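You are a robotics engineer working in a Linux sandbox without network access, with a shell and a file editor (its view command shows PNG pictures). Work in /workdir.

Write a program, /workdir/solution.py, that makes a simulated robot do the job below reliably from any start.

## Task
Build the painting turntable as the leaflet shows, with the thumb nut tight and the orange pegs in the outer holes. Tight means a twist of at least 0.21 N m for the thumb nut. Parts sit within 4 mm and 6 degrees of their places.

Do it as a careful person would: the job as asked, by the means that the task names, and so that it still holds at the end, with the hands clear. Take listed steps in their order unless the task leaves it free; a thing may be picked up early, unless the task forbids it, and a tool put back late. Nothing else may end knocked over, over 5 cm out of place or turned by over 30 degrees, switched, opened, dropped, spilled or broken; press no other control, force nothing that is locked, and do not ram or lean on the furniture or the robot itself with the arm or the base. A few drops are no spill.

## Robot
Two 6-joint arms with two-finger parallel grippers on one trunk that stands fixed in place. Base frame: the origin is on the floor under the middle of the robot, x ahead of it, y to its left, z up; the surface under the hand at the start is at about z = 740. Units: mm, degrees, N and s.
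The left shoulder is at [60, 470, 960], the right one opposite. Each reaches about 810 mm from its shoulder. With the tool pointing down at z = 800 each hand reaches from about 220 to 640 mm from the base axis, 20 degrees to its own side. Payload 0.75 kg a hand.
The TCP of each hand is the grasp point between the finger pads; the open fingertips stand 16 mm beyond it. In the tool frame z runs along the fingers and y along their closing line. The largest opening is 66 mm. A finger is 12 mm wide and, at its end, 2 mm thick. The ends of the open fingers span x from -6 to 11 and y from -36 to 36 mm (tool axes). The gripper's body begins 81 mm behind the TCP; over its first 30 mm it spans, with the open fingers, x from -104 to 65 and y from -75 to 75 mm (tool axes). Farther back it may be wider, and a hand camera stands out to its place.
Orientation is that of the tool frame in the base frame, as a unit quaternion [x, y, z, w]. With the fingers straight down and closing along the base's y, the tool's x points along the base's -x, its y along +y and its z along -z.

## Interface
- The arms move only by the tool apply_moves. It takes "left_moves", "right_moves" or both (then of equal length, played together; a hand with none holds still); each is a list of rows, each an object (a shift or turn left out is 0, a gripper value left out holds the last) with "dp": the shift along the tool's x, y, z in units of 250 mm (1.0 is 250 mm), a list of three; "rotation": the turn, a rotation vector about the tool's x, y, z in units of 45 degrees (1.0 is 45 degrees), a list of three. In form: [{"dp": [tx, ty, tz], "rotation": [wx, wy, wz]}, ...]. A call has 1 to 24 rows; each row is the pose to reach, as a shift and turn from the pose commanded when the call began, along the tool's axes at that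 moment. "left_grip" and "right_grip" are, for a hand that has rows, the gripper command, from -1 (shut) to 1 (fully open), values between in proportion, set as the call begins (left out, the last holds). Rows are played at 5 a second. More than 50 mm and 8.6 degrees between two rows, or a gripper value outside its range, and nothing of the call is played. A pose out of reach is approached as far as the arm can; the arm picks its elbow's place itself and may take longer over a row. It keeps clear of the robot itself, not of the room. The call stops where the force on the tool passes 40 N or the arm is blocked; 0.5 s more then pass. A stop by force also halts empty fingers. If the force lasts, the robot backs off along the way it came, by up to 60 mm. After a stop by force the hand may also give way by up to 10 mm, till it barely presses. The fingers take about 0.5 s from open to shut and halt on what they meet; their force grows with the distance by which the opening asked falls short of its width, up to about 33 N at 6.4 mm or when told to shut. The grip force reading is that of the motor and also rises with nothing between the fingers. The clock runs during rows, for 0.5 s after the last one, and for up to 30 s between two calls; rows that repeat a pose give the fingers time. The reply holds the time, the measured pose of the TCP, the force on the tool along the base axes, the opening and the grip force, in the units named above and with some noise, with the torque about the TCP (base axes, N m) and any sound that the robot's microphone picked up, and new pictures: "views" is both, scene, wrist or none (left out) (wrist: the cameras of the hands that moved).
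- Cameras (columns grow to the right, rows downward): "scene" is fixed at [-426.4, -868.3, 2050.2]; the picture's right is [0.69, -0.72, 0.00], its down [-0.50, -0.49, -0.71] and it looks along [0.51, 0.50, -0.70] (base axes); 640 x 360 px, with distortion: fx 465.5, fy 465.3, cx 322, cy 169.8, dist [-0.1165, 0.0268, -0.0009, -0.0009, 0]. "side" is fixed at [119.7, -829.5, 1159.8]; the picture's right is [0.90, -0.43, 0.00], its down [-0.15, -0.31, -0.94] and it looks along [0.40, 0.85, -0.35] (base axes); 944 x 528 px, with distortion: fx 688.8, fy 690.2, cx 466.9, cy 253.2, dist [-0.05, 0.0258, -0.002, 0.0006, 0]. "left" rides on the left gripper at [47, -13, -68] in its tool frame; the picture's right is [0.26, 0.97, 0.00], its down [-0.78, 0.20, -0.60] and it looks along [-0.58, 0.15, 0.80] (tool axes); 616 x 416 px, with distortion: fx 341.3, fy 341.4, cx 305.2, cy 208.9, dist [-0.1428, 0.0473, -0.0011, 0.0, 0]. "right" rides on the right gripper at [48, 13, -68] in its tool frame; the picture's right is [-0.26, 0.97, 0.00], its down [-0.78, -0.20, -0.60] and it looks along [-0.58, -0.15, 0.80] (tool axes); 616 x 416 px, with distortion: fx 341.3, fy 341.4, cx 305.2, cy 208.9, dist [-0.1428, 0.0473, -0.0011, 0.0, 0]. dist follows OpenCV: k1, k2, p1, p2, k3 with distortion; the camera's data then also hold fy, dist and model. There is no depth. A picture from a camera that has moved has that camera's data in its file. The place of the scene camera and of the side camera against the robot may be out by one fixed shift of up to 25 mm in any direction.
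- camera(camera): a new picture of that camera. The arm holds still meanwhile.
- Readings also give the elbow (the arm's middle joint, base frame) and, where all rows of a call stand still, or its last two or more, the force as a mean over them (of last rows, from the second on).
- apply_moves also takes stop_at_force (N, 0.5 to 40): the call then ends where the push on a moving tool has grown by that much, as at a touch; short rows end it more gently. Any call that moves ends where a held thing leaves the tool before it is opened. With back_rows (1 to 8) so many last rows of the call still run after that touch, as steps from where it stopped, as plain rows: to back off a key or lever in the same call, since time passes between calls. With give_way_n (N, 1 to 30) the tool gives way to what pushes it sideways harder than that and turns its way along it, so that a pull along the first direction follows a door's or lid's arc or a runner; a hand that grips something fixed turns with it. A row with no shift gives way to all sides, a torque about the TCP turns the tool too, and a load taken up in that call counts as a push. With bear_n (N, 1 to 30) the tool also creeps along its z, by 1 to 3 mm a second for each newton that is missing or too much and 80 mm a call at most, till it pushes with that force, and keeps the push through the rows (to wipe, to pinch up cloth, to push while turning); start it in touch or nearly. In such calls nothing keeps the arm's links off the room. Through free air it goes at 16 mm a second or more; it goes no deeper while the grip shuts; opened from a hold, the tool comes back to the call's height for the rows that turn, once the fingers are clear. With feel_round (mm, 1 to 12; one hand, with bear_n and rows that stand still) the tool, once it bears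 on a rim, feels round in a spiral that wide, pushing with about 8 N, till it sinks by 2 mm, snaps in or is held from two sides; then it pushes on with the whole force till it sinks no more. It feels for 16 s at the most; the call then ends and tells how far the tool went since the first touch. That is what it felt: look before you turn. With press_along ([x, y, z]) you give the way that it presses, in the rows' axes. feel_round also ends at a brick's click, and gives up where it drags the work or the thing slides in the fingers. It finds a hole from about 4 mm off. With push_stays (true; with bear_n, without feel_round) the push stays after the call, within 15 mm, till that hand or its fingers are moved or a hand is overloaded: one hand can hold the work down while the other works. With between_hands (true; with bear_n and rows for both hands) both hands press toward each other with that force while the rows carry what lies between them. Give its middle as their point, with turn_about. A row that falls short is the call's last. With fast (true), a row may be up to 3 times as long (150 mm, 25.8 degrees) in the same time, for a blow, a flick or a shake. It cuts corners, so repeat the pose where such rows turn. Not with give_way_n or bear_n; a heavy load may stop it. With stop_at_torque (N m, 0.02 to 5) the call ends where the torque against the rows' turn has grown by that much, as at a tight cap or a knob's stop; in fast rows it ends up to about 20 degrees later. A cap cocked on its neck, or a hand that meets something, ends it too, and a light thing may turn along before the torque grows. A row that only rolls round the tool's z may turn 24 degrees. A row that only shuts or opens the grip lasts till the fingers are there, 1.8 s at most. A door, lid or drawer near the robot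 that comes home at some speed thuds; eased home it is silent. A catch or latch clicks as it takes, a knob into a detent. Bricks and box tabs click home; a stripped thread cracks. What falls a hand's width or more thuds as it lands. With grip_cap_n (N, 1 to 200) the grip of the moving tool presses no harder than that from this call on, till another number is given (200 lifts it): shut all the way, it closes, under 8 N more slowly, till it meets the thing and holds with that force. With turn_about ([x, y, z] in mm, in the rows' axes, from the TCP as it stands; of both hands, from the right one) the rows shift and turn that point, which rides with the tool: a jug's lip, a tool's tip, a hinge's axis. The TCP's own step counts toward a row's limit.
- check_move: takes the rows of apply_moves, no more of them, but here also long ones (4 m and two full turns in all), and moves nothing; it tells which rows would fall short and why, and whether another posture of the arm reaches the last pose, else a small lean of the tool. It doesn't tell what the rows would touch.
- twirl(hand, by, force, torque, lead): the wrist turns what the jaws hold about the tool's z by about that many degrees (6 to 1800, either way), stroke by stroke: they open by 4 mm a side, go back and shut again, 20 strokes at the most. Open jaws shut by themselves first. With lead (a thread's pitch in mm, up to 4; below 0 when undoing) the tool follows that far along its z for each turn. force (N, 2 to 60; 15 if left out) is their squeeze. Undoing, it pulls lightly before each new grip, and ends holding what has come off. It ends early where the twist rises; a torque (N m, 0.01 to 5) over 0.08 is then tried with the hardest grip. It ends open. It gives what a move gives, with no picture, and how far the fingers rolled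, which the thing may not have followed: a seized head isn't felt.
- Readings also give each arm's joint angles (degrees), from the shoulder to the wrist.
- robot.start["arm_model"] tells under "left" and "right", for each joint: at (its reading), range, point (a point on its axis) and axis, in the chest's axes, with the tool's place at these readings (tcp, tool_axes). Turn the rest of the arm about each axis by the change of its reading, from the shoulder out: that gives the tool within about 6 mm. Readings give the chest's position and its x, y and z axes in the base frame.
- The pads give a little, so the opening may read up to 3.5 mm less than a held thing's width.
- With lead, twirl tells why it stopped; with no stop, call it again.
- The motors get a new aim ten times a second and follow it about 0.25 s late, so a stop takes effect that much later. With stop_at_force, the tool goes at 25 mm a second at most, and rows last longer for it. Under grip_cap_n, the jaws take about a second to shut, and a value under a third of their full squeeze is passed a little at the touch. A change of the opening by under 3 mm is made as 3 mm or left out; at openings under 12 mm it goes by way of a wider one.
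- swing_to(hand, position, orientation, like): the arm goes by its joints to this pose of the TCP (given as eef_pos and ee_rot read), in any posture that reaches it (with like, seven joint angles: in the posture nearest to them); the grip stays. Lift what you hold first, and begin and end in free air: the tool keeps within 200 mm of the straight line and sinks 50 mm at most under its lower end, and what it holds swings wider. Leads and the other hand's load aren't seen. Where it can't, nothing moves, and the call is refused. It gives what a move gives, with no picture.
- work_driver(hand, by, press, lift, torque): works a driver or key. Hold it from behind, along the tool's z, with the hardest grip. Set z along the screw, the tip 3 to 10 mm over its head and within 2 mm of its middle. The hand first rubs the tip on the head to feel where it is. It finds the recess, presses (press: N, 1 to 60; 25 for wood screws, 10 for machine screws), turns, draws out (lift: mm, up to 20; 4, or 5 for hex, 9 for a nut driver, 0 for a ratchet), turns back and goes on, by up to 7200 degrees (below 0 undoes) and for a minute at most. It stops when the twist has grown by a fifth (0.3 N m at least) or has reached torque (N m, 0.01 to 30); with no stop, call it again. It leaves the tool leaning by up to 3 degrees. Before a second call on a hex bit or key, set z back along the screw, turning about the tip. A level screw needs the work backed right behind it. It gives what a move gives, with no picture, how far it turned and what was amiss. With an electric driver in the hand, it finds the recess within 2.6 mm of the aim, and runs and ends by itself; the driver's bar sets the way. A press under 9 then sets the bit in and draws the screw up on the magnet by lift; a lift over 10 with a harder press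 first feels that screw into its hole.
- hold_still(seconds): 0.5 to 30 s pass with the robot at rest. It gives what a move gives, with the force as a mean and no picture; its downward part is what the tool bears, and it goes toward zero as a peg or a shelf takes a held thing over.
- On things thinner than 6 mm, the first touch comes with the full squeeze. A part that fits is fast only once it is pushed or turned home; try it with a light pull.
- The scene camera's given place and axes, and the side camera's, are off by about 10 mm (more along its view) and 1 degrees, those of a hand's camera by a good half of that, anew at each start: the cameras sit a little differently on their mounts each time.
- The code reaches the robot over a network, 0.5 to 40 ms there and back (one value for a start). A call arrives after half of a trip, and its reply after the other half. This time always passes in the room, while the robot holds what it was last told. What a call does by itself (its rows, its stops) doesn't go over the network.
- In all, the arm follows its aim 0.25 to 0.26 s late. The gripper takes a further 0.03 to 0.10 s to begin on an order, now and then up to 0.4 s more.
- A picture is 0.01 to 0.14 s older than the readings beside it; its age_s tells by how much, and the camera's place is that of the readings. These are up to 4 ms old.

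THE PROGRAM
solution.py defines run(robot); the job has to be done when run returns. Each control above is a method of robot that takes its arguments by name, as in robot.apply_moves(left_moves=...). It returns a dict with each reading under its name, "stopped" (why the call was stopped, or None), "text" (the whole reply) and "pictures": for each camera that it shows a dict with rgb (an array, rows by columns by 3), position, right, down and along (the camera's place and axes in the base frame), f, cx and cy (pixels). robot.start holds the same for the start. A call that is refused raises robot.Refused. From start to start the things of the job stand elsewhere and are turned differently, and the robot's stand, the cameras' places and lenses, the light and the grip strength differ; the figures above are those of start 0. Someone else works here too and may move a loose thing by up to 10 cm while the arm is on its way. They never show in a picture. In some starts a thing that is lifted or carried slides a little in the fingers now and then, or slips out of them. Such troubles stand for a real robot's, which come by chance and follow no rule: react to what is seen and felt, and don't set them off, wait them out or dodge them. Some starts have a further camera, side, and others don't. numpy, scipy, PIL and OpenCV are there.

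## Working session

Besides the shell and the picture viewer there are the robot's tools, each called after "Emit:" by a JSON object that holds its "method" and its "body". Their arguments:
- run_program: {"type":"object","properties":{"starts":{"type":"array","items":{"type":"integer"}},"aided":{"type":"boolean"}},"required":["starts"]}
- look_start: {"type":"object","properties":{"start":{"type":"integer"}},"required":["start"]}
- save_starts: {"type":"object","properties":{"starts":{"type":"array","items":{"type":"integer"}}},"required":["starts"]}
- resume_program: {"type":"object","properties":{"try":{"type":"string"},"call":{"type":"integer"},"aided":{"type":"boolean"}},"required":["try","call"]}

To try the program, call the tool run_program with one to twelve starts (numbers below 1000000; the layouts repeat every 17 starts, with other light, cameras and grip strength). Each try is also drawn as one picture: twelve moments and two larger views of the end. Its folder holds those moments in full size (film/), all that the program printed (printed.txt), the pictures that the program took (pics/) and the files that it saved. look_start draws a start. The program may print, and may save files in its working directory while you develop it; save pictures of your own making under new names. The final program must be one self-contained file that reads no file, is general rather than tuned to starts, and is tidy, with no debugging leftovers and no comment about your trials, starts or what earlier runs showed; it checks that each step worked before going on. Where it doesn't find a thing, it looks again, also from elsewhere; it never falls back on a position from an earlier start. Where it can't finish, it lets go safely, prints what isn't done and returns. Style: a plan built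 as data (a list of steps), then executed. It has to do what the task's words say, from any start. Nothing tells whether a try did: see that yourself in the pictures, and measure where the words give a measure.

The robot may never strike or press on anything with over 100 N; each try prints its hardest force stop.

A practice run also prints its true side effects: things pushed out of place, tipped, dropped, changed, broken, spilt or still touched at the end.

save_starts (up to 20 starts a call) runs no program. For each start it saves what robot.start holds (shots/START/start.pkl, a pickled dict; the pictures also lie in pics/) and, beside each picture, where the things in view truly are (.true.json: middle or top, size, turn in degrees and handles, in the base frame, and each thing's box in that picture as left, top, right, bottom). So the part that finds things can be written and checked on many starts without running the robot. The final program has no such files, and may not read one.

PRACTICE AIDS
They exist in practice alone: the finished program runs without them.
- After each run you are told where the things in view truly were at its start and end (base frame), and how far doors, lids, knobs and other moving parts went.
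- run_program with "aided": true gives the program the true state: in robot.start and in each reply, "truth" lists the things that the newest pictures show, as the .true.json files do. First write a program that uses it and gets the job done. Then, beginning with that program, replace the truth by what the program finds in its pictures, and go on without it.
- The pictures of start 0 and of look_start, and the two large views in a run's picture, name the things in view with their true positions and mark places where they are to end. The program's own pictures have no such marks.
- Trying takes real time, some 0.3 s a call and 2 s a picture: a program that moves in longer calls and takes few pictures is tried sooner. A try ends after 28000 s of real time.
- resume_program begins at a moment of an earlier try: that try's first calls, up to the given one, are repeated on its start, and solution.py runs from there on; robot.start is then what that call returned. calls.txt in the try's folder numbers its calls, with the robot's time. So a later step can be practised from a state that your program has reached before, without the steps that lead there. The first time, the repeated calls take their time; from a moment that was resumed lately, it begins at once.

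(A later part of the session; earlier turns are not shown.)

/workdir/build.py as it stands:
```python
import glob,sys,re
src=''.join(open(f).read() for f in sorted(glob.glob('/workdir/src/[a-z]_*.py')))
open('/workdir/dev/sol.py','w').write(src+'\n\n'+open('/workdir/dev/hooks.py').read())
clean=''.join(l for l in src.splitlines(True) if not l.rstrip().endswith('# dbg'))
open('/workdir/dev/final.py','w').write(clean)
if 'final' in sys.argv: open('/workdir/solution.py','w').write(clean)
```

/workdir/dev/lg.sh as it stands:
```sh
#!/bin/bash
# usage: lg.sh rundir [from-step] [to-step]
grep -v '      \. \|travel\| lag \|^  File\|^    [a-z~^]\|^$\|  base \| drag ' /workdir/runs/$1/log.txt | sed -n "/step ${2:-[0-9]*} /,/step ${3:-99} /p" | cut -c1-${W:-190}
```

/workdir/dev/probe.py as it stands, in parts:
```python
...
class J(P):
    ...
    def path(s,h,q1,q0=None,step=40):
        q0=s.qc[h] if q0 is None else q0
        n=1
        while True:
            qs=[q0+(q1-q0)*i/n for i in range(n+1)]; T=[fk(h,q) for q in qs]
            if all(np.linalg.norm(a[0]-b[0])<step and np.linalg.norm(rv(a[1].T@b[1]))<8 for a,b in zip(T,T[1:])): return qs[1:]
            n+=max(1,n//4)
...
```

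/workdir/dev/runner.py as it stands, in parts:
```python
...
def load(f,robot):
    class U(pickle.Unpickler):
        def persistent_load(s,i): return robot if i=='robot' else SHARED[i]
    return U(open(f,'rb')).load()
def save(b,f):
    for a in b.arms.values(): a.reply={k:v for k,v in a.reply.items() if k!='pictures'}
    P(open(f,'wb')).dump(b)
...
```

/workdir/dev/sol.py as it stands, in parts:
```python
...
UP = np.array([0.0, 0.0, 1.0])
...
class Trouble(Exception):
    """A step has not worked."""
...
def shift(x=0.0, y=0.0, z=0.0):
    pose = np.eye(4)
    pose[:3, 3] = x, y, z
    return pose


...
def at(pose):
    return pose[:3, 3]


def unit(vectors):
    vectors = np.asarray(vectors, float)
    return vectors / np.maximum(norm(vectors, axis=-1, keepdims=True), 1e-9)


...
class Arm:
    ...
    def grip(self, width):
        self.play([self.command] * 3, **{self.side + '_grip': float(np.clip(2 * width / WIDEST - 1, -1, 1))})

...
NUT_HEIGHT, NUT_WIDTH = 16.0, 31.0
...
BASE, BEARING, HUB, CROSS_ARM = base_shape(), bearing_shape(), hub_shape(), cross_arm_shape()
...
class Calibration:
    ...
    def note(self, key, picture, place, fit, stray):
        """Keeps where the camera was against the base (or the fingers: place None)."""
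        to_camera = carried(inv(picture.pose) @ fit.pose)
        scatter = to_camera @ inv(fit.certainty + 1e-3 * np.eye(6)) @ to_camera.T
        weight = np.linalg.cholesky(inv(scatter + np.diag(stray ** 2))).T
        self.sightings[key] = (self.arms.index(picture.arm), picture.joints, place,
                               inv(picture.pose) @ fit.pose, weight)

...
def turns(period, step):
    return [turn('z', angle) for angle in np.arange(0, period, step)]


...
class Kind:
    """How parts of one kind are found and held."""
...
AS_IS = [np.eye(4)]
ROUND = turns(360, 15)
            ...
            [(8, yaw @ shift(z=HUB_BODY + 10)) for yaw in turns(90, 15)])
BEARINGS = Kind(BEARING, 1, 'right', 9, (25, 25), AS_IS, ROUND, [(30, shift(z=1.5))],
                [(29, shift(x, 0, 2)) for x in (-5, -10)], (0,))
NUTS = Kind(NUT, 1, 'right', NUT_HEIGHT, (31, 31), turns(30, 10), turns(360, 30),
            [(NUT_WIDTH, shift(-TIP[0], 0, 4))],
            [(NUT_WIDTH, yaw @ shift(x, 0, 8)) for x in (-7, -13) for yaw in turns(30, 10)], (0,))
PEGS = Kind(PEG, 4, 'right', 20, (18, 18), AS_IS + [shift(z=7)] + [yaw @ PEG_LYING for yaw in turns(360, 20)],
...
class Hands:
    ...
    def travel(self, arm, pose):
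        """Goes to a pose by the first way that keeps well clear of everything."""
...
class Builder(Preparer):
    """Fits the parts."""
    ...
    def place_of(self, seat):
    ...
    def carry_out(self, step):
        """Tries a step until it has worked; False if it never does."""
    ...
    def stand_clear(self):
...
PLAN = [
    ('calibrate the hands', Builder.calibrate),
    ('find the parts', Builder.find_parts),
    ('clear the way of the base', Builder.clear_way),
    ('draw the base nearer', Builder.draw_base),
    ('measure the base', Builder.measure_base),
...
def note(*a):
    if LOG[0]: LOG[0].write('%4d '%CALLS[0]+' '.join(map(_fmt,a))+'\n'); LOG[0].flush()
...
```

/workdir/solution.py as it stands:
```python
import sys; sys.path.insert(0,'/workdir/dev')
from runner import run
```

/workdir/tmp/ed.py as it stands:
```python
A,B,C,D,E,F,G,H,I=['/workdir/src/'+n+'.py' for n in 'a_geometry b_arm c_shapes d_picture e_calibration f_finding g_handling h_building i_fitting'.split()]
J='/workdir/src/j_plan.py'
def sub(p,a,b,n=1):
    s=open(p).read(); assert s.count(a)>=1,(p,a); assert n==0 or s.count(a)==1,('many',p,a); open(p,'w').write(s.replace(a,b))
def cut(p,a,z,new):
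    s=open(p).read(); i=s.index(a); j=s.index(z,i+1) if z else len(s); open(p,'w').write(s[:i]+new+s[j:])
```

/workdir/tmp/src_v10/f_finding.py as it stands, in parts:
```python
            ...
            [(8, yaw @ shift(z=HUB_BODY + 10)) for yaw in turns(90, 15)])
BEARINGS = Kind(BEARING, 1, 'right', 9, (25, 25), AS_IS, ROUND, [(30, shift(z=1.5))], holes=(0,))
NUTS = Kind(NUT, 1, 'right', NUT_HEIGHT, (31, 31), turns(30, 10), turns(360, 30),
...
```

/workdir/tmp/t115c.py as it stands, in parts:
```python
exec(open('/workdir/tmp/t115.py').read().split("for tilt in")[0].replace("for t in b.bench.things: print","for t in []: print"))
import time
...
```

```bash
cd /workdir && python3 - <<'E'
import sys; sys.path.insert(0,'/workdir/tmp')
from ed import *
sub(F,"""BEARINGS = Kind(BEARING, 1, 'right', 9, (25, 25), AS_IS, ROUND, [(30, shift(z=1.5))],
                [(29, shift(x, 0, 2)) for x in (-5, -10)], (0,))""",
"""BEARINGS = Kind(BEARING, 1, 'right', 9, (25, 25), AS_IS, ROUND, [(30, shift(z=1.5))], holes=(0,))""")
sub(F,"""[(NUT_WIDTH, yaw @ shift(x, 0, 8)) for x in (-7, -13) for yaw in turns(30, 10)], (0,))""",
"""[(NUT_WIDTH, yaw @ shift(-6, 0, 8)) for yaw in turns(30, 10)], (0,))""")
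E
python3 build.py; cat > tmp/drop.py <<'E'
# dev only: emulate a slip-out during the carry, then let the plan recover
import json,traceback
cfg=json.load(open('/workdir/dev/cfg.json'))
real=Builder.insert
pending={}
def insert(self,arm,seat,same):
    if pending:
        up,along=pending.pop('how')
        goal=self.place_of(seat)
        d=unit((at(goal)-at(arm.pose))*(1,1,0))
        pose=shift(*(d*along+UP*up))@arm.pose
        if up or along: self.travel(arm,pose)
        note('DROP at',arm.pose@arm.load.pose)
        arm.grip(arm.width+6); arm.grip(0)
        raise Trouble('emulated slip')
    real(self,arm,seat,same)
Builder.insert=insert
for step,how in cfg['drops']:
    if how: pending['how']=how
    note('=== step',step,PLAN[step][0])
    if not b.carry_out(PLAN[step]): print('failed in',step); b.stand_clear(); break
    save(b,'state_%d_%d.pkl'%(step+1,CALLS[0]))
E
ls runs/066_start117/state_1[4-9]* runs/066_start117/state_2[0-4]*; grep " thing " runs/066_start117/log.txt | cut -c1-80
```

```text
runs/066_start117/state_14_637.pkl
runs/066_start117/state_15_680.pkl
runs/066_start117/state_16_720.pkl
runs/066_start117/state_17_764.pkl
runs/066_start117/state_18_806.pkl
runs/066_start117/state_19_828.pkl
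runs/066_start117/state_20_870.pkl
runs/066_start117/state_21_912.pkl
runs/066_start117/state_22_956.pkl
runs/066_start117/state_23_1021.pkl
runs/066_start117/state_24_1074.pkl
  68 thing base (559.3 17.4 768.4 y-0.2 l0.0)
  68 thing robot stand (0.0 0.0 740.0 y0.0 l0.0)
  68 thing leaflet (739.4 -2.3 745.0 y-0.2 l1.1)
  68 thing panel (534.6 221.0 748.0 y2.9 l0.0)
  68 thing panel (528.6 328.9 748.0 y3.1 l0.0)
  68 thing panel (530.5 292.9 748.0 y3.0 l0.0)
  68 thing panel (532.5 257.0 748.0 y3.0 l0.0)
  68 thing post (793.3 258.9 740.0 y51.8 l0.0)
  68 thing post (527.3 415.8 740.0 y0.1 l0.0)
  68 thing post (457.4 376.4 740.0 y-1.1 l0.0)
  68 thing post (726.7 349.1 740.0 y-7.1 l0.0)
  68 thing peg strip (587.2 -376.9 740.0 y0.1 l0.0)
  68 thing cross arm (711.6 -486.9 740.0 y134.9 l0.0)
  68 thing cross arm (623.2 -213.9 752.0 y175.8 l180.0)
  68 thing hub (356.8 -406.9 740.0 y10.4 l0.0)
  68 thing bearing (417.2 -207.8 740.0 y36.2 l0.0)
  68 thing thumb nut (717.0 -294.6 740.0 y35.9 l0.0)
  68 thing peg (609.7 -376.7 747.0 y9.7 l0.0)
  68 thing peg (684.5 -137.4 740.0 y27.9 l0.0)
  68 thing peg (564.9 -377.0 747.0 y10.5 l0.0)
  68 thing peg (530.0 -318.9 740.0 y17.7 l0.0)
  68 thing rack (531.5 274.9 740.0 y2.9 l0.0)
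```

```bash
cd /workdir && echo '{"tries":5,"state":"/workdir/runs/066_start117/state_19_828.pkl","script":"/workdir/tmp/drop.py","drops":[[19,[0,0]],[20,[30,0]],[21,[40,30]],[22,null],[23,[0,0]],[24,[40,0]]]}' > dev/cfg.json
```

```text
(no output)
```

Emit:
{"method": "resume_program", "body": {"try": "066_start117", "call": 828}}

```text
start 117: the program ran to its end; ended at 3692 s after 926 calls; force stops 0; side effects: none; picture: runs/070_start117/film.png
truly, at the start (base frame, mm): 
truly, at the end (base frame, mm): ball bearing middle [334.0, 48.0, 772.0], turned -11.0 degrees; cross arm middle [334.0, 48.0, 809.0], turned 85.0 degrees; cross arm middle [333.0, 48.0, 809.0], turned -7.0 degrees; canvas peg middle [340.0, 119.0, 820.0], turned -71.0 degrees; grooved post middle [423.0, -62.0, 800.0], turned 84.0 degrees; splash panel middle [324.0, -52.0, 808.0], turned 174.0 degrees; canvas peg middle [328.0, -24.0, 820.0], turned -62.0 degrees; grooved post middle [224.0, -41.0, 800.0], turned -96.0 degrees; splash panel middle [532.0, 275.0, 801.0], turned 4.0 degrees; canvas peg middle [262.0, 56.0, 820.0], turned -45.0 degrees; grooved post middle [444.0, 136.0, 800.0], turned 174.0 degrees; splash panel middle [536.0, 256.0, 788.0], turned 4.0 degrees; canvas peg middle [405.0, 40.0, 820.0], turned 14.0 degrees; grooved post middle [245.0, 157.0, 800.0], turned -6.0 degrees; splash panel middle [536.0, 220.0, 788.0], turned 4.0 degrees; thumb nut middle [334.0, 48.0, 823.0], turned 141.0 degrees
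Trouble in the step "fit post 1": emulated slip
Trouble in the step "fit post 2": emulated slip
Trouble in the step "fit post 3": emulated slip
Trouble in the step "fit panel 1": emulated slip
Trouble in the step "fit panel 2": emulated slip
Trouble in the step "fit panel 2": the panel was not where it had been
Trouble in the step "fit panel 2": the panel was not where it had been
Trouble in the step "fit panel 2": the panel was not where it had been
Trouble in the step "fit panel 2": the panel was not where it had been
failed in 24
```

```bash
cd /workdir && W=170 dev/lg.sh 070_start117 | grep "step\|DROP\|TROUBLE\|grasp\|find\|fitted\|shut\|!!\|missing\|  see " | cut -c1-165
```

```text
 828 === step 19 fit post 1
 832   grasp post (457.4 376.4 740.0 y-1.1 l0.0) tool (457.3 371.4 828.6 y-91.1 l144.0) cost 8.88 opening 42
 835   see post [(456.8 377.7 739.9 y-1.4 l0.0) m0.92 s0.65 t1.00] moved [-0.5  1.3 -0.1]
 838   see post [(456.8 378.0 739.7 y-1.3 l0.0) m0.88 s0.74 t0.97] moved [ 0.   0.3 -0.2]
 841   shut 19.20 33.40 error [ 0.02 -0.35  0.34  0.16  0.11 -0.22]
 845 DROP at (456.3 379.5 778.1 y-1.4 l1.3)
 847 TROUBLE fit post 1 emulated slip Traceback (most recent call last):
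 865   find post [(456.7 376.9 740.0 y-1.9 l0.0) m0.92 s0.44 t1.00]
 868   grasp post (456.7 376.9 740.0 y-1.9 l0.0) tool (456.5 371.9 828.6 y-91.9 l144.0) cost 8.88 opening 42
 871   see post [(456.5 377.9 739.9 y-1.4 l0.0) m0.89 s0.68 t1.00] moved [-0.2  1.  -0.1]
 874   see post [(456.3 378.2 739.7 y-1.3 l0.0) m0.89 s0.72 t0.99] moved [-0.2  0.3 -0.2]
 877   shut 19.20 33.00 error [ 0.05  0.26  0.68 -0.11 -0.39  0.03]
 908 fitted post [(421.6 -66.1 751.8 y-6.2 l0.1) m0.99 s0.71 t1.00] off [ 1.  -1.9 -0.2 -0.1 -0.   0.1]
 908 === step 20 fit post 2
 913   grasp post (527.3 415.8 740.0 y0.1 l0.0) tool (530.5 415.8 826.8 y-179.9 l180.0) cost 2.84 opening 42
 916   see post [(527.5 416.2 739.3 y0.2 l0.0) m0.87 s1.00 t1.00] moved [ 0.3  0.3 -0.7]
 920   see post [(527.6 416.2 739.2 y0.1 l0.0) m0.90 s1.00 t1.00] moved [ 0.   0.  -0.1]
 923   shut 19.20 33.30 error [ 0.03 -0.22  0.72 -0.15 -0.09  0.14]
 928 DROP at (525.4 417.3 806.1 y-0.0 l0.6)
 930 TROUBLE fit post 2 emulated slip Traceback (most recent call last):
 947   find post [(429.1 388.1 740.0 y2.9 l0.0) m0.37 s1.00 t0.86]
 947   find post [(401.2 194.6 740.0 y3.0 l0.0) m0.06 s1.00 t0.84]
 947   find post [(413.3 343.0 740.0 y48.5 l0.0) m0.12 s0.52 t0.33]
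 947   find post [(293.3 222.2 740.0 y-5.3 l0.0) m0.13 s1.00 t0.57]
 947   find post [(434.7 389.9 740.0 y38.8 l0.0) m0.33 s0.81 t0.90]
 947   find post [(489.0 376.3 740.0 y18.5 l0.0) m0.15 s1.00 t0.53]
 955   find post [(380.1 207.9 740.0 y-5.6 l0.0) m0.03 s1.00 t1.00]
 955   find post [(298.5 222.0 740.0 y-0.3 l0.0) m0.09 s1.00 t0.78]
 955   find post [(243.6 342.5 740.0 y41.4 l0.0) m0.10 s0.40 t0.99]
 955   find post [(781.6 259.5 740.0 y57.7 l0.0) m0.36 s0.87 t0.70]
 955   find post [(240.2 309.2 740.0 y45.5 l0.0) m0.04 s0.34 t0.99]
 955   find post [(416.5 382.8 740.0 y3.6 l0.0) m0.37 s0.91 t0.63]
 955   find post [(405.4 376.5 750.0 y-158.8 l90.0) m0.87 s0.69 t0.55]
 958   grasp post (405.4 376.5 750.0 y-158.8 l90.0) tool (488.7 404.3 757.1 y-161.6 l136.0) cost 14.30 opening 42
 961   see post [(403.0 375.2 749.0 y-168.6 l90.0) m0.49 s0.92 t1.00] moved [-2.4 -1.3 -1. ]
 964   see post [(402.0 375.3 748.3 y159.9 l90.0) m0.49 s0.91 t1.00] moved [-1.   0.1 -0.6]
 967   shut 19.20 33.20 error [ 0.04 -0.77 -0.19 -0.13 -0.03 -0.21]
 995 fitted post [(224.2 -42.3 751.3 y-6.0 l0.5) m0.87 s0.63 t0.61] off [ 2.1  0.2 -0.7 -0.1  0.5  0.2]
 995 === step 21 fit post 3
1000   grasp post (726.7 349.1 740.0 y-7.1 l0.0) tool (721.7 349.7 828.6 y172.9 l144.0) cost 8.87 opening 42
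1003   see post [(728.0 349.0 740.1 y-7.4 l0.0) m0.91 s0.65 t0.80] moved [ 1.3 -0.1  0.1]
1007   see post [(727.5 348.9 740.6 y-7.3 l0.0) m0.89 s0.72 t0.71] moved [-0.5 -0.   0.5]
1010   shut 19.20 33.40 error [-1.65  0.07 -0.62 -0.19 -0.31 -0.1 ]
1015 DROP at (701.8 328.5 810.1 y-7.1 l0.7)
1017 TROUBLE fit post 3 emulated slip Traceback (most recent call last):
1034   find post [(701.1 328.6 740.0 y-6.7 l0.0) m0.92 s1.00 t1.00]
1037   grasp post (701.1 328.6 740.0 y-6.7 l0.0) tool (698.7 328.9 828.8 y173.3 l156.0) cost 7.84 opening 42
1040   see post [(701.6 328.6 740.3 y-7.2 l0.0) m0.83 s0.76 t1.00] moved [0.6 0.1 0.3]
1045   see post [(701.4 328.5 740.6 y-7.0 l0.0) m0.86 s0.85 t1.00] moved [-0.2 -0.1  0.3]
1048   shut 19.20 33.10 error [-0.31  0.92  0.38 -0.02  0.02  0.14]
1077 fitted post [(443.6 132.5 750.9 y-5.7 l0.2) m0.96 s0.81 t1.00] off [ 0.4 -2.1 -1.1 -0.1 -0.2  0.6]
1077 === step 22 fit post 4
1082   grasp post (793.3 258.9 740.0 y51.8 l0.0) tool (784.2 262.8 835.7 y156.8 l118.0) cost 17.16 opening 46
1085   see post [(794.5 258.1 740.9 y52.8 l0.0) m0.96 s0.47 t1.00] moved [ 1.1 -0.8  0.9]
1089   see post [(794.8 258.1 740.8 y52.9 l0.0) m0.79 s0.63 t1.00] moved [ 0.3 -0.  -0.1]
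1092   shut 19.20 33.00 error [-1.34 -0.02  0.12 -0.08 -0.22 -0.04]
1106   see post [(339.1 251.2 740.0 y109.1 l0.0) m0.43 s0.55 t0.33] moved [-5.9  1.2  0. ]
1106   grasp post (345.0 250.0 740.0 y90.0 l0.0) tool (348.2 250.0 826.8 y180.0 l180.0) cost 2.82 opening 42
1109   see post [(332.2 248.4 740.1 y104.2 l0.0) m0.46 s1.00 t0.71] moved [-12.8  -1.6   0.1]
1109   grasp post (332.2 248.4 740.1 y104.2 l0.0) tool (333.0 245.3 826.9 y104.2 l180.0) cost 2.80 opening 42
1112   see post [(327.4 247.2 739.2 y105.8 l0.0) m0.87 s1.00 t0.95] moved [-4.8 -1.2 -0.8]
1115   see post [(327.5 247.0 738.7 y105.9 l0.0) m0.88 s1.00 t0.87] moved [ 0.1 -0.2 -0.6]
1118   shut 19.20 33.60 error [ 0.02  0.27  0.7   0.06 -0.02  0.03]
1145 fitted post [(245.1 156.0 750.9 y-6.3 l0.3) m0.92 s0.86 t0.53] off [ 0.8 -0.4 -1.1 -0.2 -0.2  0. ]
1145 === step 23 fit panel 1
1153   grasp panel (528.6 328.9 748.0 y3.1 l0.0) tool (531.0 329.0 823.8 y3.1 l156.0) cost 11.69 opening 15
1157   see panel [(529.4 328.5 747.8 y2.9 l0.0) m0.95 s0.59 t0.74] moved [ 0.8 -0.4 -0.2]
1160   see panel [(527.9 328.4 748.1 y3.0 l0.0) m0.96 s0.67 t0.74] moved [-1.5 -0.1  0.3]
1163   shut 1.80 33.10 error [ 0.3  -0.45 -0.12  0.16 -0.16 -0.38]
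1167 DROP at (526.2 328.7 783.9 y2.8 l0.4)
1169 TROUBLE fit panel 1 emulated slip Traceback (most recent call last):
1188   find panel [(527.0 329.1 748.0 y3.0 l0.0) m0.91 s0.88 t0.86]
1195   grasp panel (527.0 329.1 748.0 y3.0 l0.0) tool (529.4 329.2 823.8 y3.0 l156.0) cost 11.49 opening 15
1199   see panel [(523.9 329.0 747.9 y3.0 l0.0) m0.96 s0.61 t0.72] moved [-3.1 -0.  -0.1]
1202   see panel [(525.3 329.1 748.7 y3.0 l0.0) m0.95 s0.67 t0.74] moved [1.4 0.1 0.8]
1205   shut 1.80 32.80 error [ 0.45 -0.03  0.64  0.02 -0.05  0.08]
1238 fitted panel [(321.1 -53.6 766.9 y-6.3 l0.2) m1.00 s0.22 t0.68] off [-1.  -0.2 -1.1 -0.1 -0.2 -0.2]
1238 === step 24 fit panel 2
1246   grasp panel (530.5 292.9 748.0 y3.0 l0.0) tool (530.9 292.9 823.2 y-177.0 l168.0) cost 9.09 opening 25
1249   see panel [(531.9 293.3 747.8 y3.0 l0.0) m0.97 s0.66 t0.76] moved [ 1.4  0.4 -0.2]
1253   see panel [(532.6 293.4 747.3 y3.0 l0.0) m0.97 s0.67 t0.74] moved [ 0.8  0.1 -0.5]
1256   shut 1.80 33.20 error [-0.61  0.11 -0.37  0.08 -0.1  -0.05]
1261 DROP at (531.3 294.9 823.4 y2.9 l0.3)
1263 TROUBLE fit panel 2 emulated slip Traceback (most recent call last):
1280   find panel [(495.8 310.9 748.0 y3.1 l0.0) m0.22 s1.00 t0.39]
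1280   find panel [(442.9 218.7 748.0 y1.2 l0.0) m0.35 s0.73 t0.38]
1280   find panel [(534.2 294.6 748.0 y178.9 l0.0) m0.15 s0.75 t0.87]
1280   find panel [(758.6 84.5 748.0 y88.0 l0.0) m0.38 s0.38 t0.36]
1280   find panel [(520.6 265.5 748.0 y31.9 l0.0) m0.21 s0.89 t0.87]
1286   find panel [(433.9 215.7 748.0 y3.6 l0.0) m0.46 s0.83 t0.38]
1286   find panel [(527.6 287.8 748.0 y3.2 l0.0) m0.22 s0.77 t0.80]
1286   find panel [(752.0 96.0 748.0 y92.8 l0.0) m0.29 s0.49 t0.17]
1286   find panel [(765.5 82.6 748.0 y93.0 l0.0) m0.25 s0.47 t0.34]
1286   find panel [(527.0 267.4 748.0 y172.6 l0.0) m0.21 s0.65 t0.83]
1307   find panel [(435.5 215.3 748.0 y3.7 l0.0) m0.36 s0.75 t0.12]
1307   find panel [(526.4 268.2 748.0 y170.1 l0.0) m0.17 s0.78 t0.95]
1307   find panel [(747.6 103.1 748.0 y93.3 l0.0) m0.31 s0.90 t0.26]
1307   find panel [(527.6 288.0 748.0 y-177.0 l0.0) m0.18 s0.87 t0.91]
1307   find panel [(529.0 254.2 748.0 y-179.2 l0.0) m0.28 s0.82 t0.99]
1318   find panel [(435.5 215.3 748.0 y3.7 l0.0) m0.36 s0.75 t0.12]
1318   find panel [(533.3 260.3 748.0 y175.6 l0.0) m0.13 s0.92 t0.89]
1318   find panel [(748.0 102.5 748.0 y93.3 l0.0) m0.27 s0.89 t0.27]
1318   find panel [(536.4 274.0 748.0 y166.3 l0.0) m0.14 s0.88 t0.89]
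1318   find panel [(557.9 299.6 748.0 y150.3 l0.0) m0.21 s0.82 t0.41]
1343   find panel [(535.2 268.3 748.0 y176.5 l0.0) m0.12 s0.95 t0.96]
1343   find panel [(536.4 273.9 748.0 y166.6 l0.0) m0.13 s0.83 t1.00]
1343   find panel [(440.6 216.7 748.0 y3.1 l0.0) m0.48 s0.65 t0.56]
1343   find panel [(502.1 297.0 748.0 y-176.9 l0.0) m0.20 s1.00 t0.47]
1343   find panel [(476.6 219.8 748.0 y-176.8 l0.0) m0.53 s0.81 t0.56]
1351   find panel [(439.5 216.7 748.0 y3.0 l0.0) m0.37 s0.69 t0.43]
1351   find panel [(535.2 268.3 748.0 y176.5 l0.0) m0.12 s0.95 t0.96]
1351   find panel [(536.4 273.9 748.0 y166.6 l0.0) m0.13 s0.83 t1.00]
1351   find panel [(537.9 281.4 748.0 y163.2 l0.0) m0.08 s0.86 t0.89]
1351   find panel [(625.8 258.6 748.0 y3.0 l0.0) m0.36 s0.89 t0.33]
1359 missing ['panel']
1366   grasp panel (532.5 257.0 748.0 y3.0 l0.0) tool (532.9 257.0 823.2 y-177.0 l168.0) cost 9.11 opening 25
1369   see panel [(521.7 253.0 747.9 y2.9 l0.0) m0.67 s0.59 t0.71] moved [-10.8  -3.9  -0.1]
1369   grasp panel (521.7 253.0 747.9 y2.9 l0.0) tool (527.5 253.3 821.8 y-177.1 l168.0) cost 9.40 opening 15
1372   see panel [(519.9 252.8 748.1 y3.0 l0.0) m0.77 s0.68 t0.68] moved [-1.8 -0.2  0.1]
1375   see panel [(520.0 252.7 748.2 y3.3 l0.0) m0.68 s0.70 t0.69] moved [ 0.1 -0.1  0.1]
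1378   shut 12.90 32.90 error [ 2.99 -5.78  7.08 -0.07  0.38  0.51]
1382 TROUBLE fit panel 2 the panel was not where it had been Traceback (most recent call last):
1398   find panel [(533.9 261.2 748.0 y3.2 l0.0) m0.51 s0.64 t1.00]
1398   find panel [(625.4 226.1 748.0 y3.1 l0.0) m0.35 s0.98 t0.42]
1398   find panel [(530.7 292.6 748.0 y169.4 l0.0) m0.13 s0.73 t0.92]
1398   find panel [(442.6 216.0 748.0 y3.0 l0.0) m0.37 s0.80 t0.12]
1398   find panel [(522.9 297.5 748.0 y1.3 l0.0) m0.15 s0.84 t0.69]
1398   find panel [(560.4 282.1 748.0 y161.6 l0.0) m0.10 s0.64 t0.78]
1398   find panel [(758.2 83.6 748.0 y87.2 l0.0) m0.28 s0.46 t0.38]
1407   find panel [(531.0 260.6 748.0 y3.1 l0.0) m0.77 s0.92 t0.99]
1407   find panel [(627.6 225.9 748.0 y3.2 l0.0) m0.40 s0.97 t0.41]
1407   find panel [(443.6 216.3 748.0 y2.8 l0.0) m0.31 s0.62 t0.16]
1407   find panel [(538.5 248.6 748.0 y14.5 l0.0) m0.25 s0.88 t0.64]
1407   find panel [(451.3 219.4 748.0 y179.3 l0.0) m0.33 s0.71 t0.38]
1407   find panel [(530.1 268.8 748.0 y12.4 l0.0) m0.17 s0.61 t0.78]
1407   find panel [(502.4 249.4 748.0 y31.2 l0.0) m0.15 s0.95 t0.72]
1431   find panel [(626.2 225.9 748.0 y3.2 l0.0) m0.40 s0.96 t0.18]
1431   find panel [(444.5 217.0 748.0 y2.6 l0.0) m0.45 s0.80 t0.55]
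1431   find panel [(538.8 241.9 748.0 y19.5 l0.0) m0.20 s0.75 t0.42]
1431   find panel [(530.9 262.4 748.0 y4.3 l0.0) m0.45 s0.90 t0.99]
1431   find panel [(460.4 219.5 748.0 y-179.9 l0.0) m0.24 s0.58 t0.42]
1431   find panel [(438.5 255.5 748.0 y2.8 l0.0) m0.35 s0.76 t0.23]
1442   find panel [(625.2 225.8 748.0 y3.2 l0.0) m0.39 s0.96 t0.18]
1442   find panel [(442.9 215.9 748.0 y3.1 l0.0) m0.44 s0.99 t0.49]
1442   find panel [(538.1 261.4 748.0 y3.1 l0.0) m0.62 s0.90 t0.98]
1442   find panel [(530.9 242.1 748.0 y18.3 l0.0) m0.24 s0.88 t0.68]
1442   find panel [(436.5 215.7 748.0 y-177.1 l0.0) m0.44 s0.99 t0.43]
1442   find panel [(438.7 255.7 748.0 y3.2 l0.0) m0.23 s0.98 t0.35]
1467   find panel [(532.2 260.9 748.0 y3.1 l0.0) m0.71 s1.00 t0.93]
1467   find panel [(443.4 215.9 748.0 y3.1 l0.0) m0.46 s0.99 t0.46]
1467   find panel [(630.2 226.5 748.0 y3.0 l0.0) m0.41 s0.77 t0.38]
1467   find panel [(538.5 245.9 748.0 y19.9 l0.0) m0.22 s0.80 t0.62]
1467   find panel [(537.2 289.2 748.0 y168.7 l0.0) m0.10 s0.95 t0.60]
1467   find panel [(492.9 222.8 748.0 y179.5 l0.0) m0.28 s0.95 t0.47]
1476   find panel [(532.2 261.1 748.0 y3.1 l0.0) m0.31 s0.61 t1.00]
1476   find panel [(440.8 215.8 748.0 y3.2 l0.0) m0.45 s0.99 t0.46]
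1476   find panel [(540.5 248.7 748.0 y22.3 l0.0) m0.24 s0.92 t0.51]
1476   find panel [(513.9 280.9 748.0 y-1.6 l0.0) m0.09 s1.00 t0.62]
1476   find panel [(538.8 272.8 748.0 y174.4 l0.0) m0.12 s1.00 t0.85]
1485 missing ['panel']
1492   grasp panel (531.0 260.6 748.0 y3.1 l0.0) tool (536.8 260.9 821.8 y-176.9 l168.0) cost 8.70 opening 25
1495   see panel [(529.8 268.1 748.4 y3.2 l0.0) m0.78 s0.71 t0.85] moved [-1.2  7.5  0.4]
1499   see panel [(529.5 268.1 748.6 y3.1 l0.0) m0.83 s0.71 t0.85] moved [-0.2 -0.1  0.2]
1502   shut 16.40 33.50 error [-0.14  0.12 -0.16  0.09  0.03  0.01]
1506 TROUBLE fit panel 2 the panel was not where it had been Traceback (most recent call last):
1523   find panel [(626.2 226.9 748.0 y3.0 l0.0) m0.31 s0.99 t0.39]
1523   find panel [(530.5 258.8 748.0 y3.9 l0.0) m0.55 s0.64 t1.00]
1523   find panel [(433.9 216.8 748.0 y3.0 l0.0) m0.36 s0.91 t0.40]
1523   find panel [(549.4 282.0 748.0 y163.0 l0.0) m0.16 s0.65 t0.89]
1523   find panel [(532.4 258.4 748.0 y-175.9 l0.0) m0.50 s0.63 t0.98]
1523   find panel [(757.8 82.2 748.0 y86.3 l0.0) m0.30 s0.35 t0.33]
1523   find panel [(520.1 302.1 748.0 y0.7 l0.0) m0.13 s0.87 t0.48]
1531   find panel [(526.4 258.7 748.0 y3.2 l0.0) m0.45 s1.00 t0.73]
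1531   find panel [(629.8 227.4 748.0 y3.1 l0.0) m0.39 s0.99 t0.39]
1531   find panel [(443.9 215.7 748.0 y5.5 l0.0) m0.31 s0.88 t0.43]
1531   find panel [(536.1 262.1 748.0 y-176.8 l0.0) m0.30 s1.00 t0.98]
1531   find panel [(757.8 82.2 748.0 y86.3 l0.0) m0.30 s0.35 t0.33]
1531   find panel [(547.6 289.8 748.0 y5.3 l0.0) m0.09 s0.75 t0.78]
1531   find panel [(539.0 243.3 748.0 y17.8 l0.0) m0.17 s0.85 t0.69]
1552   find panel [(525.9 256.7 748.0 y3.0 l0.0) m0.66 s1.00 t1.00]
1552   find panel [(441.8 217.7 748.0 y2.6 l0.0) m0.35 s0.68 t0.31]
1552   find panel [(537.3 259.4 748.0 y-179.2 l0.0) m0.22 s0.99 t1.00]
1552   find panel [(538.4 241.1 748.0 y16.2 l0.0) m0.18 s0.70 t0.99]
1552   find panel [(758.3 85.7 748.0 y90.9 l0.0) m0.26 s0.81 t0.34]
1552   find panel [(527.2 289.2 748.0 y2.6 l0.0) m0.09 s0.92 t0.94]
1563   find panel [(436.4 217.2 748.0 y2.8 l0.0) m0.49 s0.84 t0.48]
1563   find panel [(758.3 85.7 748.0 y90.9 l0.0) m0.26 s0.81 t0.35]
1563   find panel [(537.3 259.4 748.0 y-179.2 l0.0) m0.22 s0.99 t1.00]
1563   find panel [(538.6 240.9 748.0 y16.3 l0.0) m0.16 s0.82 t0.82]
1563   find panel [(538.1 277.8 748.0 y168.6 l0.0) m0.13 s1.00 t0.98]
1588   find panel [(441.5 217.2 748.0 y3.0 l0.0) m0.42 s0.87 t0.48]
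1588   find panel [(539.3 275.5 748.0 y171.6 l0.0) m0.11 s0.99 t0.82]
1588   find panel [(540.2 263.8 748.0 y-177.0 l0.0) m0.37 s1.00 t0.98]
1588   find panel [(738.6 88.9 748.0 y89.5 l0.0) m0.32 s0.82 t0.17]
1588   find panel [(538.5 241.1 748.0 y16.6 l0.0) m0.25 s0.87 t0.64]
1597   find panel [(439.8 217.0 748.0 y3.1 l0.0) m0.39 s0.88 t0.46]
1597   find panel [(531.7 260.7 748.0 y-178.8 l0.0) m0.25 s0.99 t0.99]
1597   find panel [(537.9 272.9 748.0 y173.5 l0.0) m0.10 s1.00 t0.94]
1597   find panel [(538.5 240.9 748.0 y16.5 l0.0) m0.30 s0.88 t0.52]
1606 missing ['panel']
1613   grasp panel (525.9 256.7 748.0 y3.0 l0.0) tool (526.4 256.8 823.2 y-177.0 l168.0) cost 9.08 opening 25
1616   see panel [(528.5 263.6 748.2 y3.0 l0.0) m0.76 s0.66 t0.87] moved [2.5 6.9 0.2]
1619   see panel [(525.3 263.4 748.8 y3.0 l0.0) m0.69 s0.67 t0.86] moved [-3.2 -0.2  0.6]
1622   shut 15.70 33.20 error [ 0.98 -0.14  0.47 -0.04 -0.09 -0.05]
1626 TROUBLE fit panel 2 the panel was not where it had been Traceback (most recent call last):
1644   find panel [(534.1 256.2 748.0 y3.2 l0.0) m0.67 s0.63 t0.97]
1644   find panel [(624.7 226.4 748.0 y3.2 l0.0) m0.32 s0.92 t0.40]
1644   find panel [(436.0 215.9 748.0 y3.1 l0.0) m0.41 s0.80 t0.41]
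1644   find panel [(550.9 284.0 748.0 y162.8 l0.0) m0.17 s0.69 t0.88]
1644   find panel [(534.1 256.2 748.0 y-176.8 l0.0) m0.69 s0.63 t0.97]
1644   find panel [(756.7 97.5 748.0 y96.1 l0.0) m0.24 s0.46 t0.24]
1644   find panel [(556.0 291.7 748.0 y-2.8 l0.0) m0.17 s0.68 t0.73]
1652   find panel [(442.1 216.0 748.0 y3.3 l0.0) m0.45 s0.87 t0.46]
1652   find panel [(529.8 290.7 748.0 y8.6 l0.0) m0.18 s0.80 t0.90]
1652   find panel [(538.8 244.7 748.0 y17.2 l0.0) m0.26 s0.81 t0.64]
1652   find panel [(756.7 97.5 748.0 y96.1 l0.0) m0.24 s0.46 t0.24]
1652   find panel [(531.2 263.7 748.0 y176.9 l0.0) m0.23 s0.88 t0.97]
1673   find panel [(442.0 215.5 748.0 y3.0 l0.0) m0.34 s0.66 t0.05]
1673   find panel [(539.9 242.9 748.0 y17.3 l0.0) m0.23 s0.69 t0.72]
1673   find panel [(539.2 271.6 748.0 y172.0 l0.0) m0.12 s1.00 t0.98]
1673   find panel [(750.5 115.0 748.0 y90.9 l0.0) m0.29 s0.87 t0.21]
1673   find panel [(457.5 220.8 748.0 y-179.1 l0.0) m0.25 s0.86 t0.49]
1684   find panel [(622.3 226.1 748.0 y3.1 l0.0) m0.33 s0.77 t0.06]
1684   find panel [(441.7 215.3 748.0 y3.2 l0.0) m0.35 s0.69 t0.04]
1684   find panel [(541.2 239.7 748.0 y16.2 l0.0) m0.17 s0.82 t0.69]
1684   find panel [(749.4 114.9 748.0 y87.3 l0.0) m0.30 s0.89 t0.22]
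1684   find panel [(538.4 271.2 748.0 y172.0 l0.0) m0.11 s0.99 t0.99]
1684   find panel [(528.5 256.7 748.0 y5.0 l0.0) m0.35 s0.96 t0.90]
1709   find panel [(437.4 216.0 748.0 y3.3 l0.0) m0.42 s0.85 t0.43]
1709   find panel [(629.9 223.5 748.0 y-1.1 l0.0) m0.25 s0.87 t0.25]
1709   find panel [(538.3 257.4 748.0 y-178.8 l0.0) m0.26 s0.98 t0.96]
1709   find panel [(540.6 275.7 748.0 y169.1 l0.0) m0.09 s0.96 t0.88]
1709   find panel [(738.9 89.3 748.0 y89.7 l0.0) m0.34 s0.79 t0.16]
1709   find panel [(435.6 215.7 748.0 y-176.7 l0.0) m0.51 s0.83 t0.49]
1717   find panel [(440.4 216.4 748.0 y3.3 l0.0) m0.37 s0.87 t0.52]
1717   find panel [(538.3 257.4 748.0 y-178.8 l0.0) m0.26 s0.98 t0.96]
1717   find panel [(738.9 89.3 748.0 y89.7 l0.0) m0.34 s0.79 t0.16]
1717   find panel [(540.6 275.7 748.0 y169.1 l0.0) m0.09 s0.96 t0.88]
1717   find panel [(441.0 250.8 748.0 y3.4 l0.0) m0.20 s0.86 t0.39]
1726 missing ['panel']
1733   grasp panel (534.1 256.2 748.0 y3.2 l0.0) tool (534.5 256.3 823.2 y-176.8 l168.0) cost 9.14 opening 25
1736   see panel [(533.5 256.8 747.5 y3.2 l0.0) m0.91 s0.65 t0.70] moved [-0.5  0.6 -0.5]
1739   see panel [(536.2 256.9 747.5 y3.3 l0.0) m0.97 s0.68 t0.73] moved [2.6 0.2 0. ]
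1742   shut 15.40 33.40 error [ 2.07 -1.11  1.92  0.04  0.37 -0.08]
1746 TROUBLE fit panel 2 the panel was not where it had been Traceback (most recent call last):
```

View /workdir/runs/070_start117/film.png

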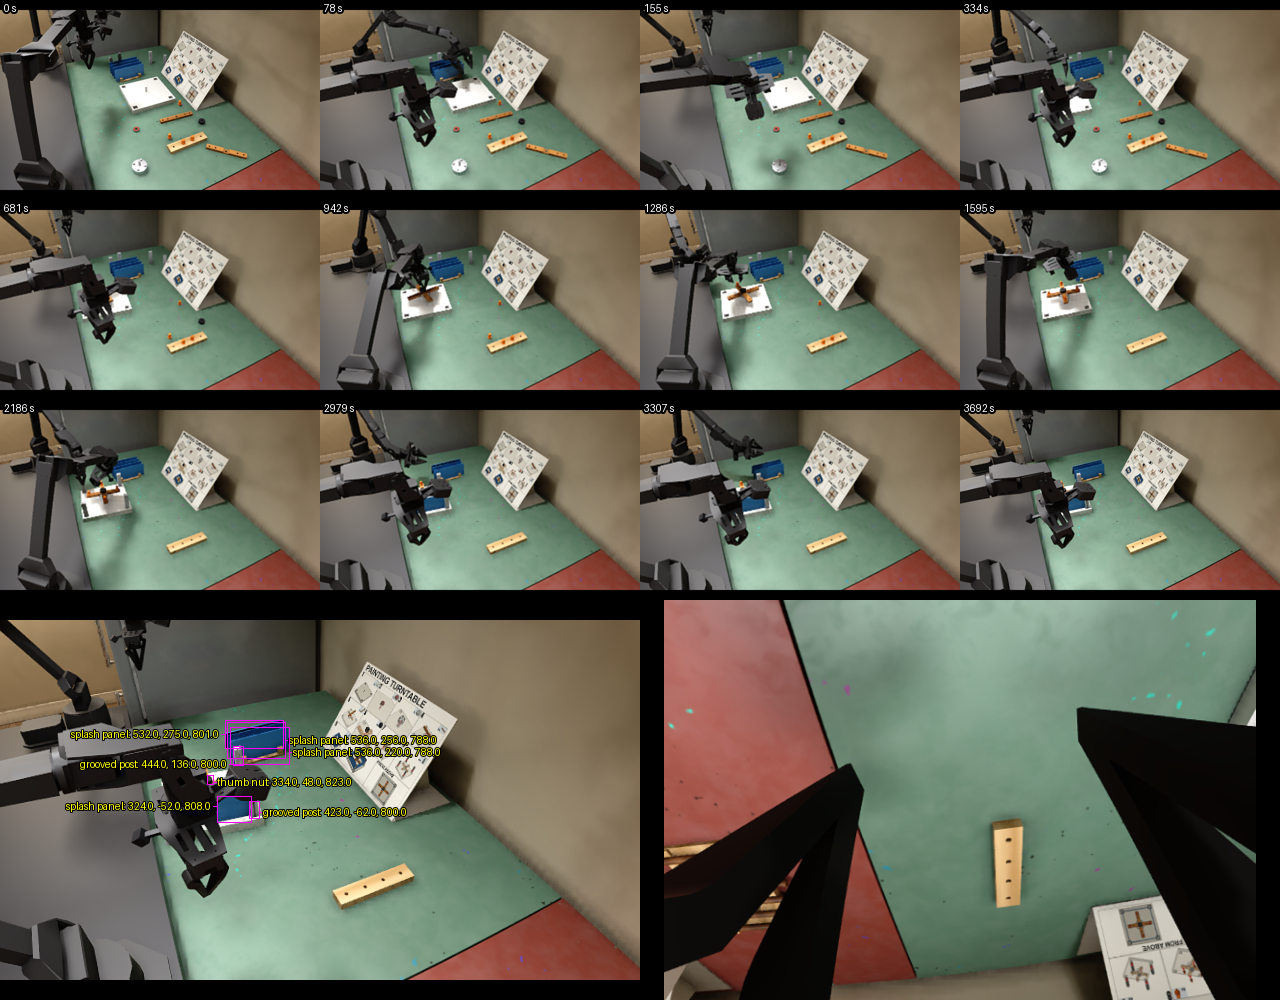

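```bash
cd /workdir && echo '{"tries":5}' > dev/cfg.json && cp -r src tmp/src_v11 && python3 build.py final && wc -l solution.py && grep -n "note(\|snap(\|trace(self\|dbg\|open(\|pickle" solution.py; python3 -m pyflakes solution.py 2>&1 | head; python3 -c "
import importlib.util as u
s=u.spec_from_file_location('s','/workdir/solution.py'); m=u.module_from_spec(s); s.loader.exec_module(m); print(len(m.PLAN))"; sed -n '/def straddle/,/checking the whole/p' solution.py; df -h /workdir | tail -1
```

```text
2355 solution.py
776:    def trace(self, points, pose, pivot):
785:        pixels, slopes = self.trace(self.edges[:, :3], pose, pivot)
924:    def note(self, key, picture, place, fit, stray):
947:            self.note(arm.side, pictures[0], None, fit, np.array([0.15, 0.15, 0.15, 0.2, 0.2, 0.1]))
970:            self.note(tuple(picture.joints), picture, len(self.places) - 1, fit, self.STRAY)
python3.13: No module named pyflakes
28
    def straddle(self, arm, tool):
        """Brings the open fingers round the nut, clear of the cross; returns the wrist's own friction."""
        arm.grip(44)
        self.travel(arm, lifted(tool, 22))
        for _ in range(10):
            arm.peck(tool @ turn('z', -12), 8)
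            friction = np.mean([arm.roll(4) for _ in range(3)])    # the hand sinks as the wrist turns
            arm.learn(0.6)
            if -3 < arm.miss(tool)[2] < 1.5:
                return friction
        raise Trouble('the hand does not get to the height of the nut')

    def stroke(self, arm, tool):
        """Turns the nut by half a turn, or until it is tight; returns the most twist that it took."""
        friction = self.straddle(arm, tool)
        arm.grip(0)
        if abs(arm.width - NUT_WIDTH) > 4:
            self.lose(self.bench.fitted(NUT)[0])
        turned, twists = 10, [0.0, arm.roll(10) - friction]
        while turned < 180 and np.mean(twists[-2:]) < TIGHT and arm.width > NUT_WIDTH - 3:
            angle = min(180 - turned, 22 if max(twists[-2:]) < SNUG else 5)
            twists.append(arm.roll(angle) - friction)
            turned += angle
        rubbed = arm.miss(tool)[2] < 2 - NUT_GRIP    # a twist from fingertips on the cross does not count
        arm.roll(arm.joints[5] - arm.command[5])
        arm.grip(44)
        self.rise(arm, 22)
        return 0.0 if rubbed else np.convolve(twists, [0.5, 0.5]).max()

    def nut_is_down(self, arm, nut):
        """Looks from the side whether the nut lies on the cross."""
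        cross, others = [thing for thing in self.bench.turning() if thing is not nut], self.bench.solids(nut)
        views = [view_pose(arm, nut.middle, azimuth, 62, 150, 0, 16) for azimuth in (60, 45, 75, 30)]
        arm.grip(WIDEST)
        for view in [view for view in views if self.suits(arm, view)]:
            picture = self.look_from(arm, view)
            seated = self.offset_of(cross, picture, self.bench.solids(*cross), nut.pose, doubt=SEATED) @ nut.pose
            pose, _ = seek(NUT, [lifted(seated, height) for height in range(0, 9, 2)], [picture],
                           grid(x=(1, 0.5), y=(1, 0.5), z=(1, 0.5)), 1.0, others)
            if put(inv(seated), at(pose))[2] < 1.3:
                return True
        return False

    def tighten_nut(self, seat):
        """A grip that slips before the nut is tight must bring it to firm three times."""
        if not self.bench.fitted(NUT):
            self.start_nut(seat)
        arm, nut = self.use('right'), self.bench.fitted(NUT)[0]
        hold = hold_at(shift(-TIP[0], 0, NUT_GRIP), 0)
        tool, twists = self.stroke_start(arm, [nut.pose @ same @ hold for same in NUTS.alike]), []
        for _ in range(20):
            twists.append(self.stroke(arm, tool))
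            if twists[-1] >= TIGHT or sum(twist >= FIRM for twist in twists) >= 3:
                if self.nut_is_down(arm, nut):
                    return
                raise Trouble('the nut is hard to turn above its seat')
        raise Trouble('the nut does not get tight')

    # -- checking the whole, and troubles
/dev/vda        252G   23G   59G  28% /
```

```bash
cd /workdir && wc -l solution.py && python3 -c "import solution; print(solution.run)" && head -30 solution.py
```

```text
2355 solution.py
<function run at 0x7f152bf3d6c0>
"""Builds the painting turntable with two arms and their hand cameras.

The hands first calibrate themselves on the white base. The base is then drawn
into the reach of both arms, each part is found, taken, measured in the hand and
set in its place in the leaflet's order, and every step is checked by sight or feel.
Lengths are in mm, angles in degrees and poses are 4 x 4 matrices.
"""
import itertools
from contextlib import suppress
from dataclasses import dataclass, replace
from functools import lru_cache

import cv2
import numpy as np
from scipy.spatial import ConvexHull
from scipy.spatial.transform import Rotation

TABLE = 740.0
WALLS = np.array([920.0, 590.0])    # the room is free up to this x and y
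UP = np.array([0.0, 0.0, 1.0])
norm = np.linalg.norm
inv = np.linalg.inv


class Trouble(Exception):
    """A step has not worked."""


# ---------------------------------------------------------------- geometry
```

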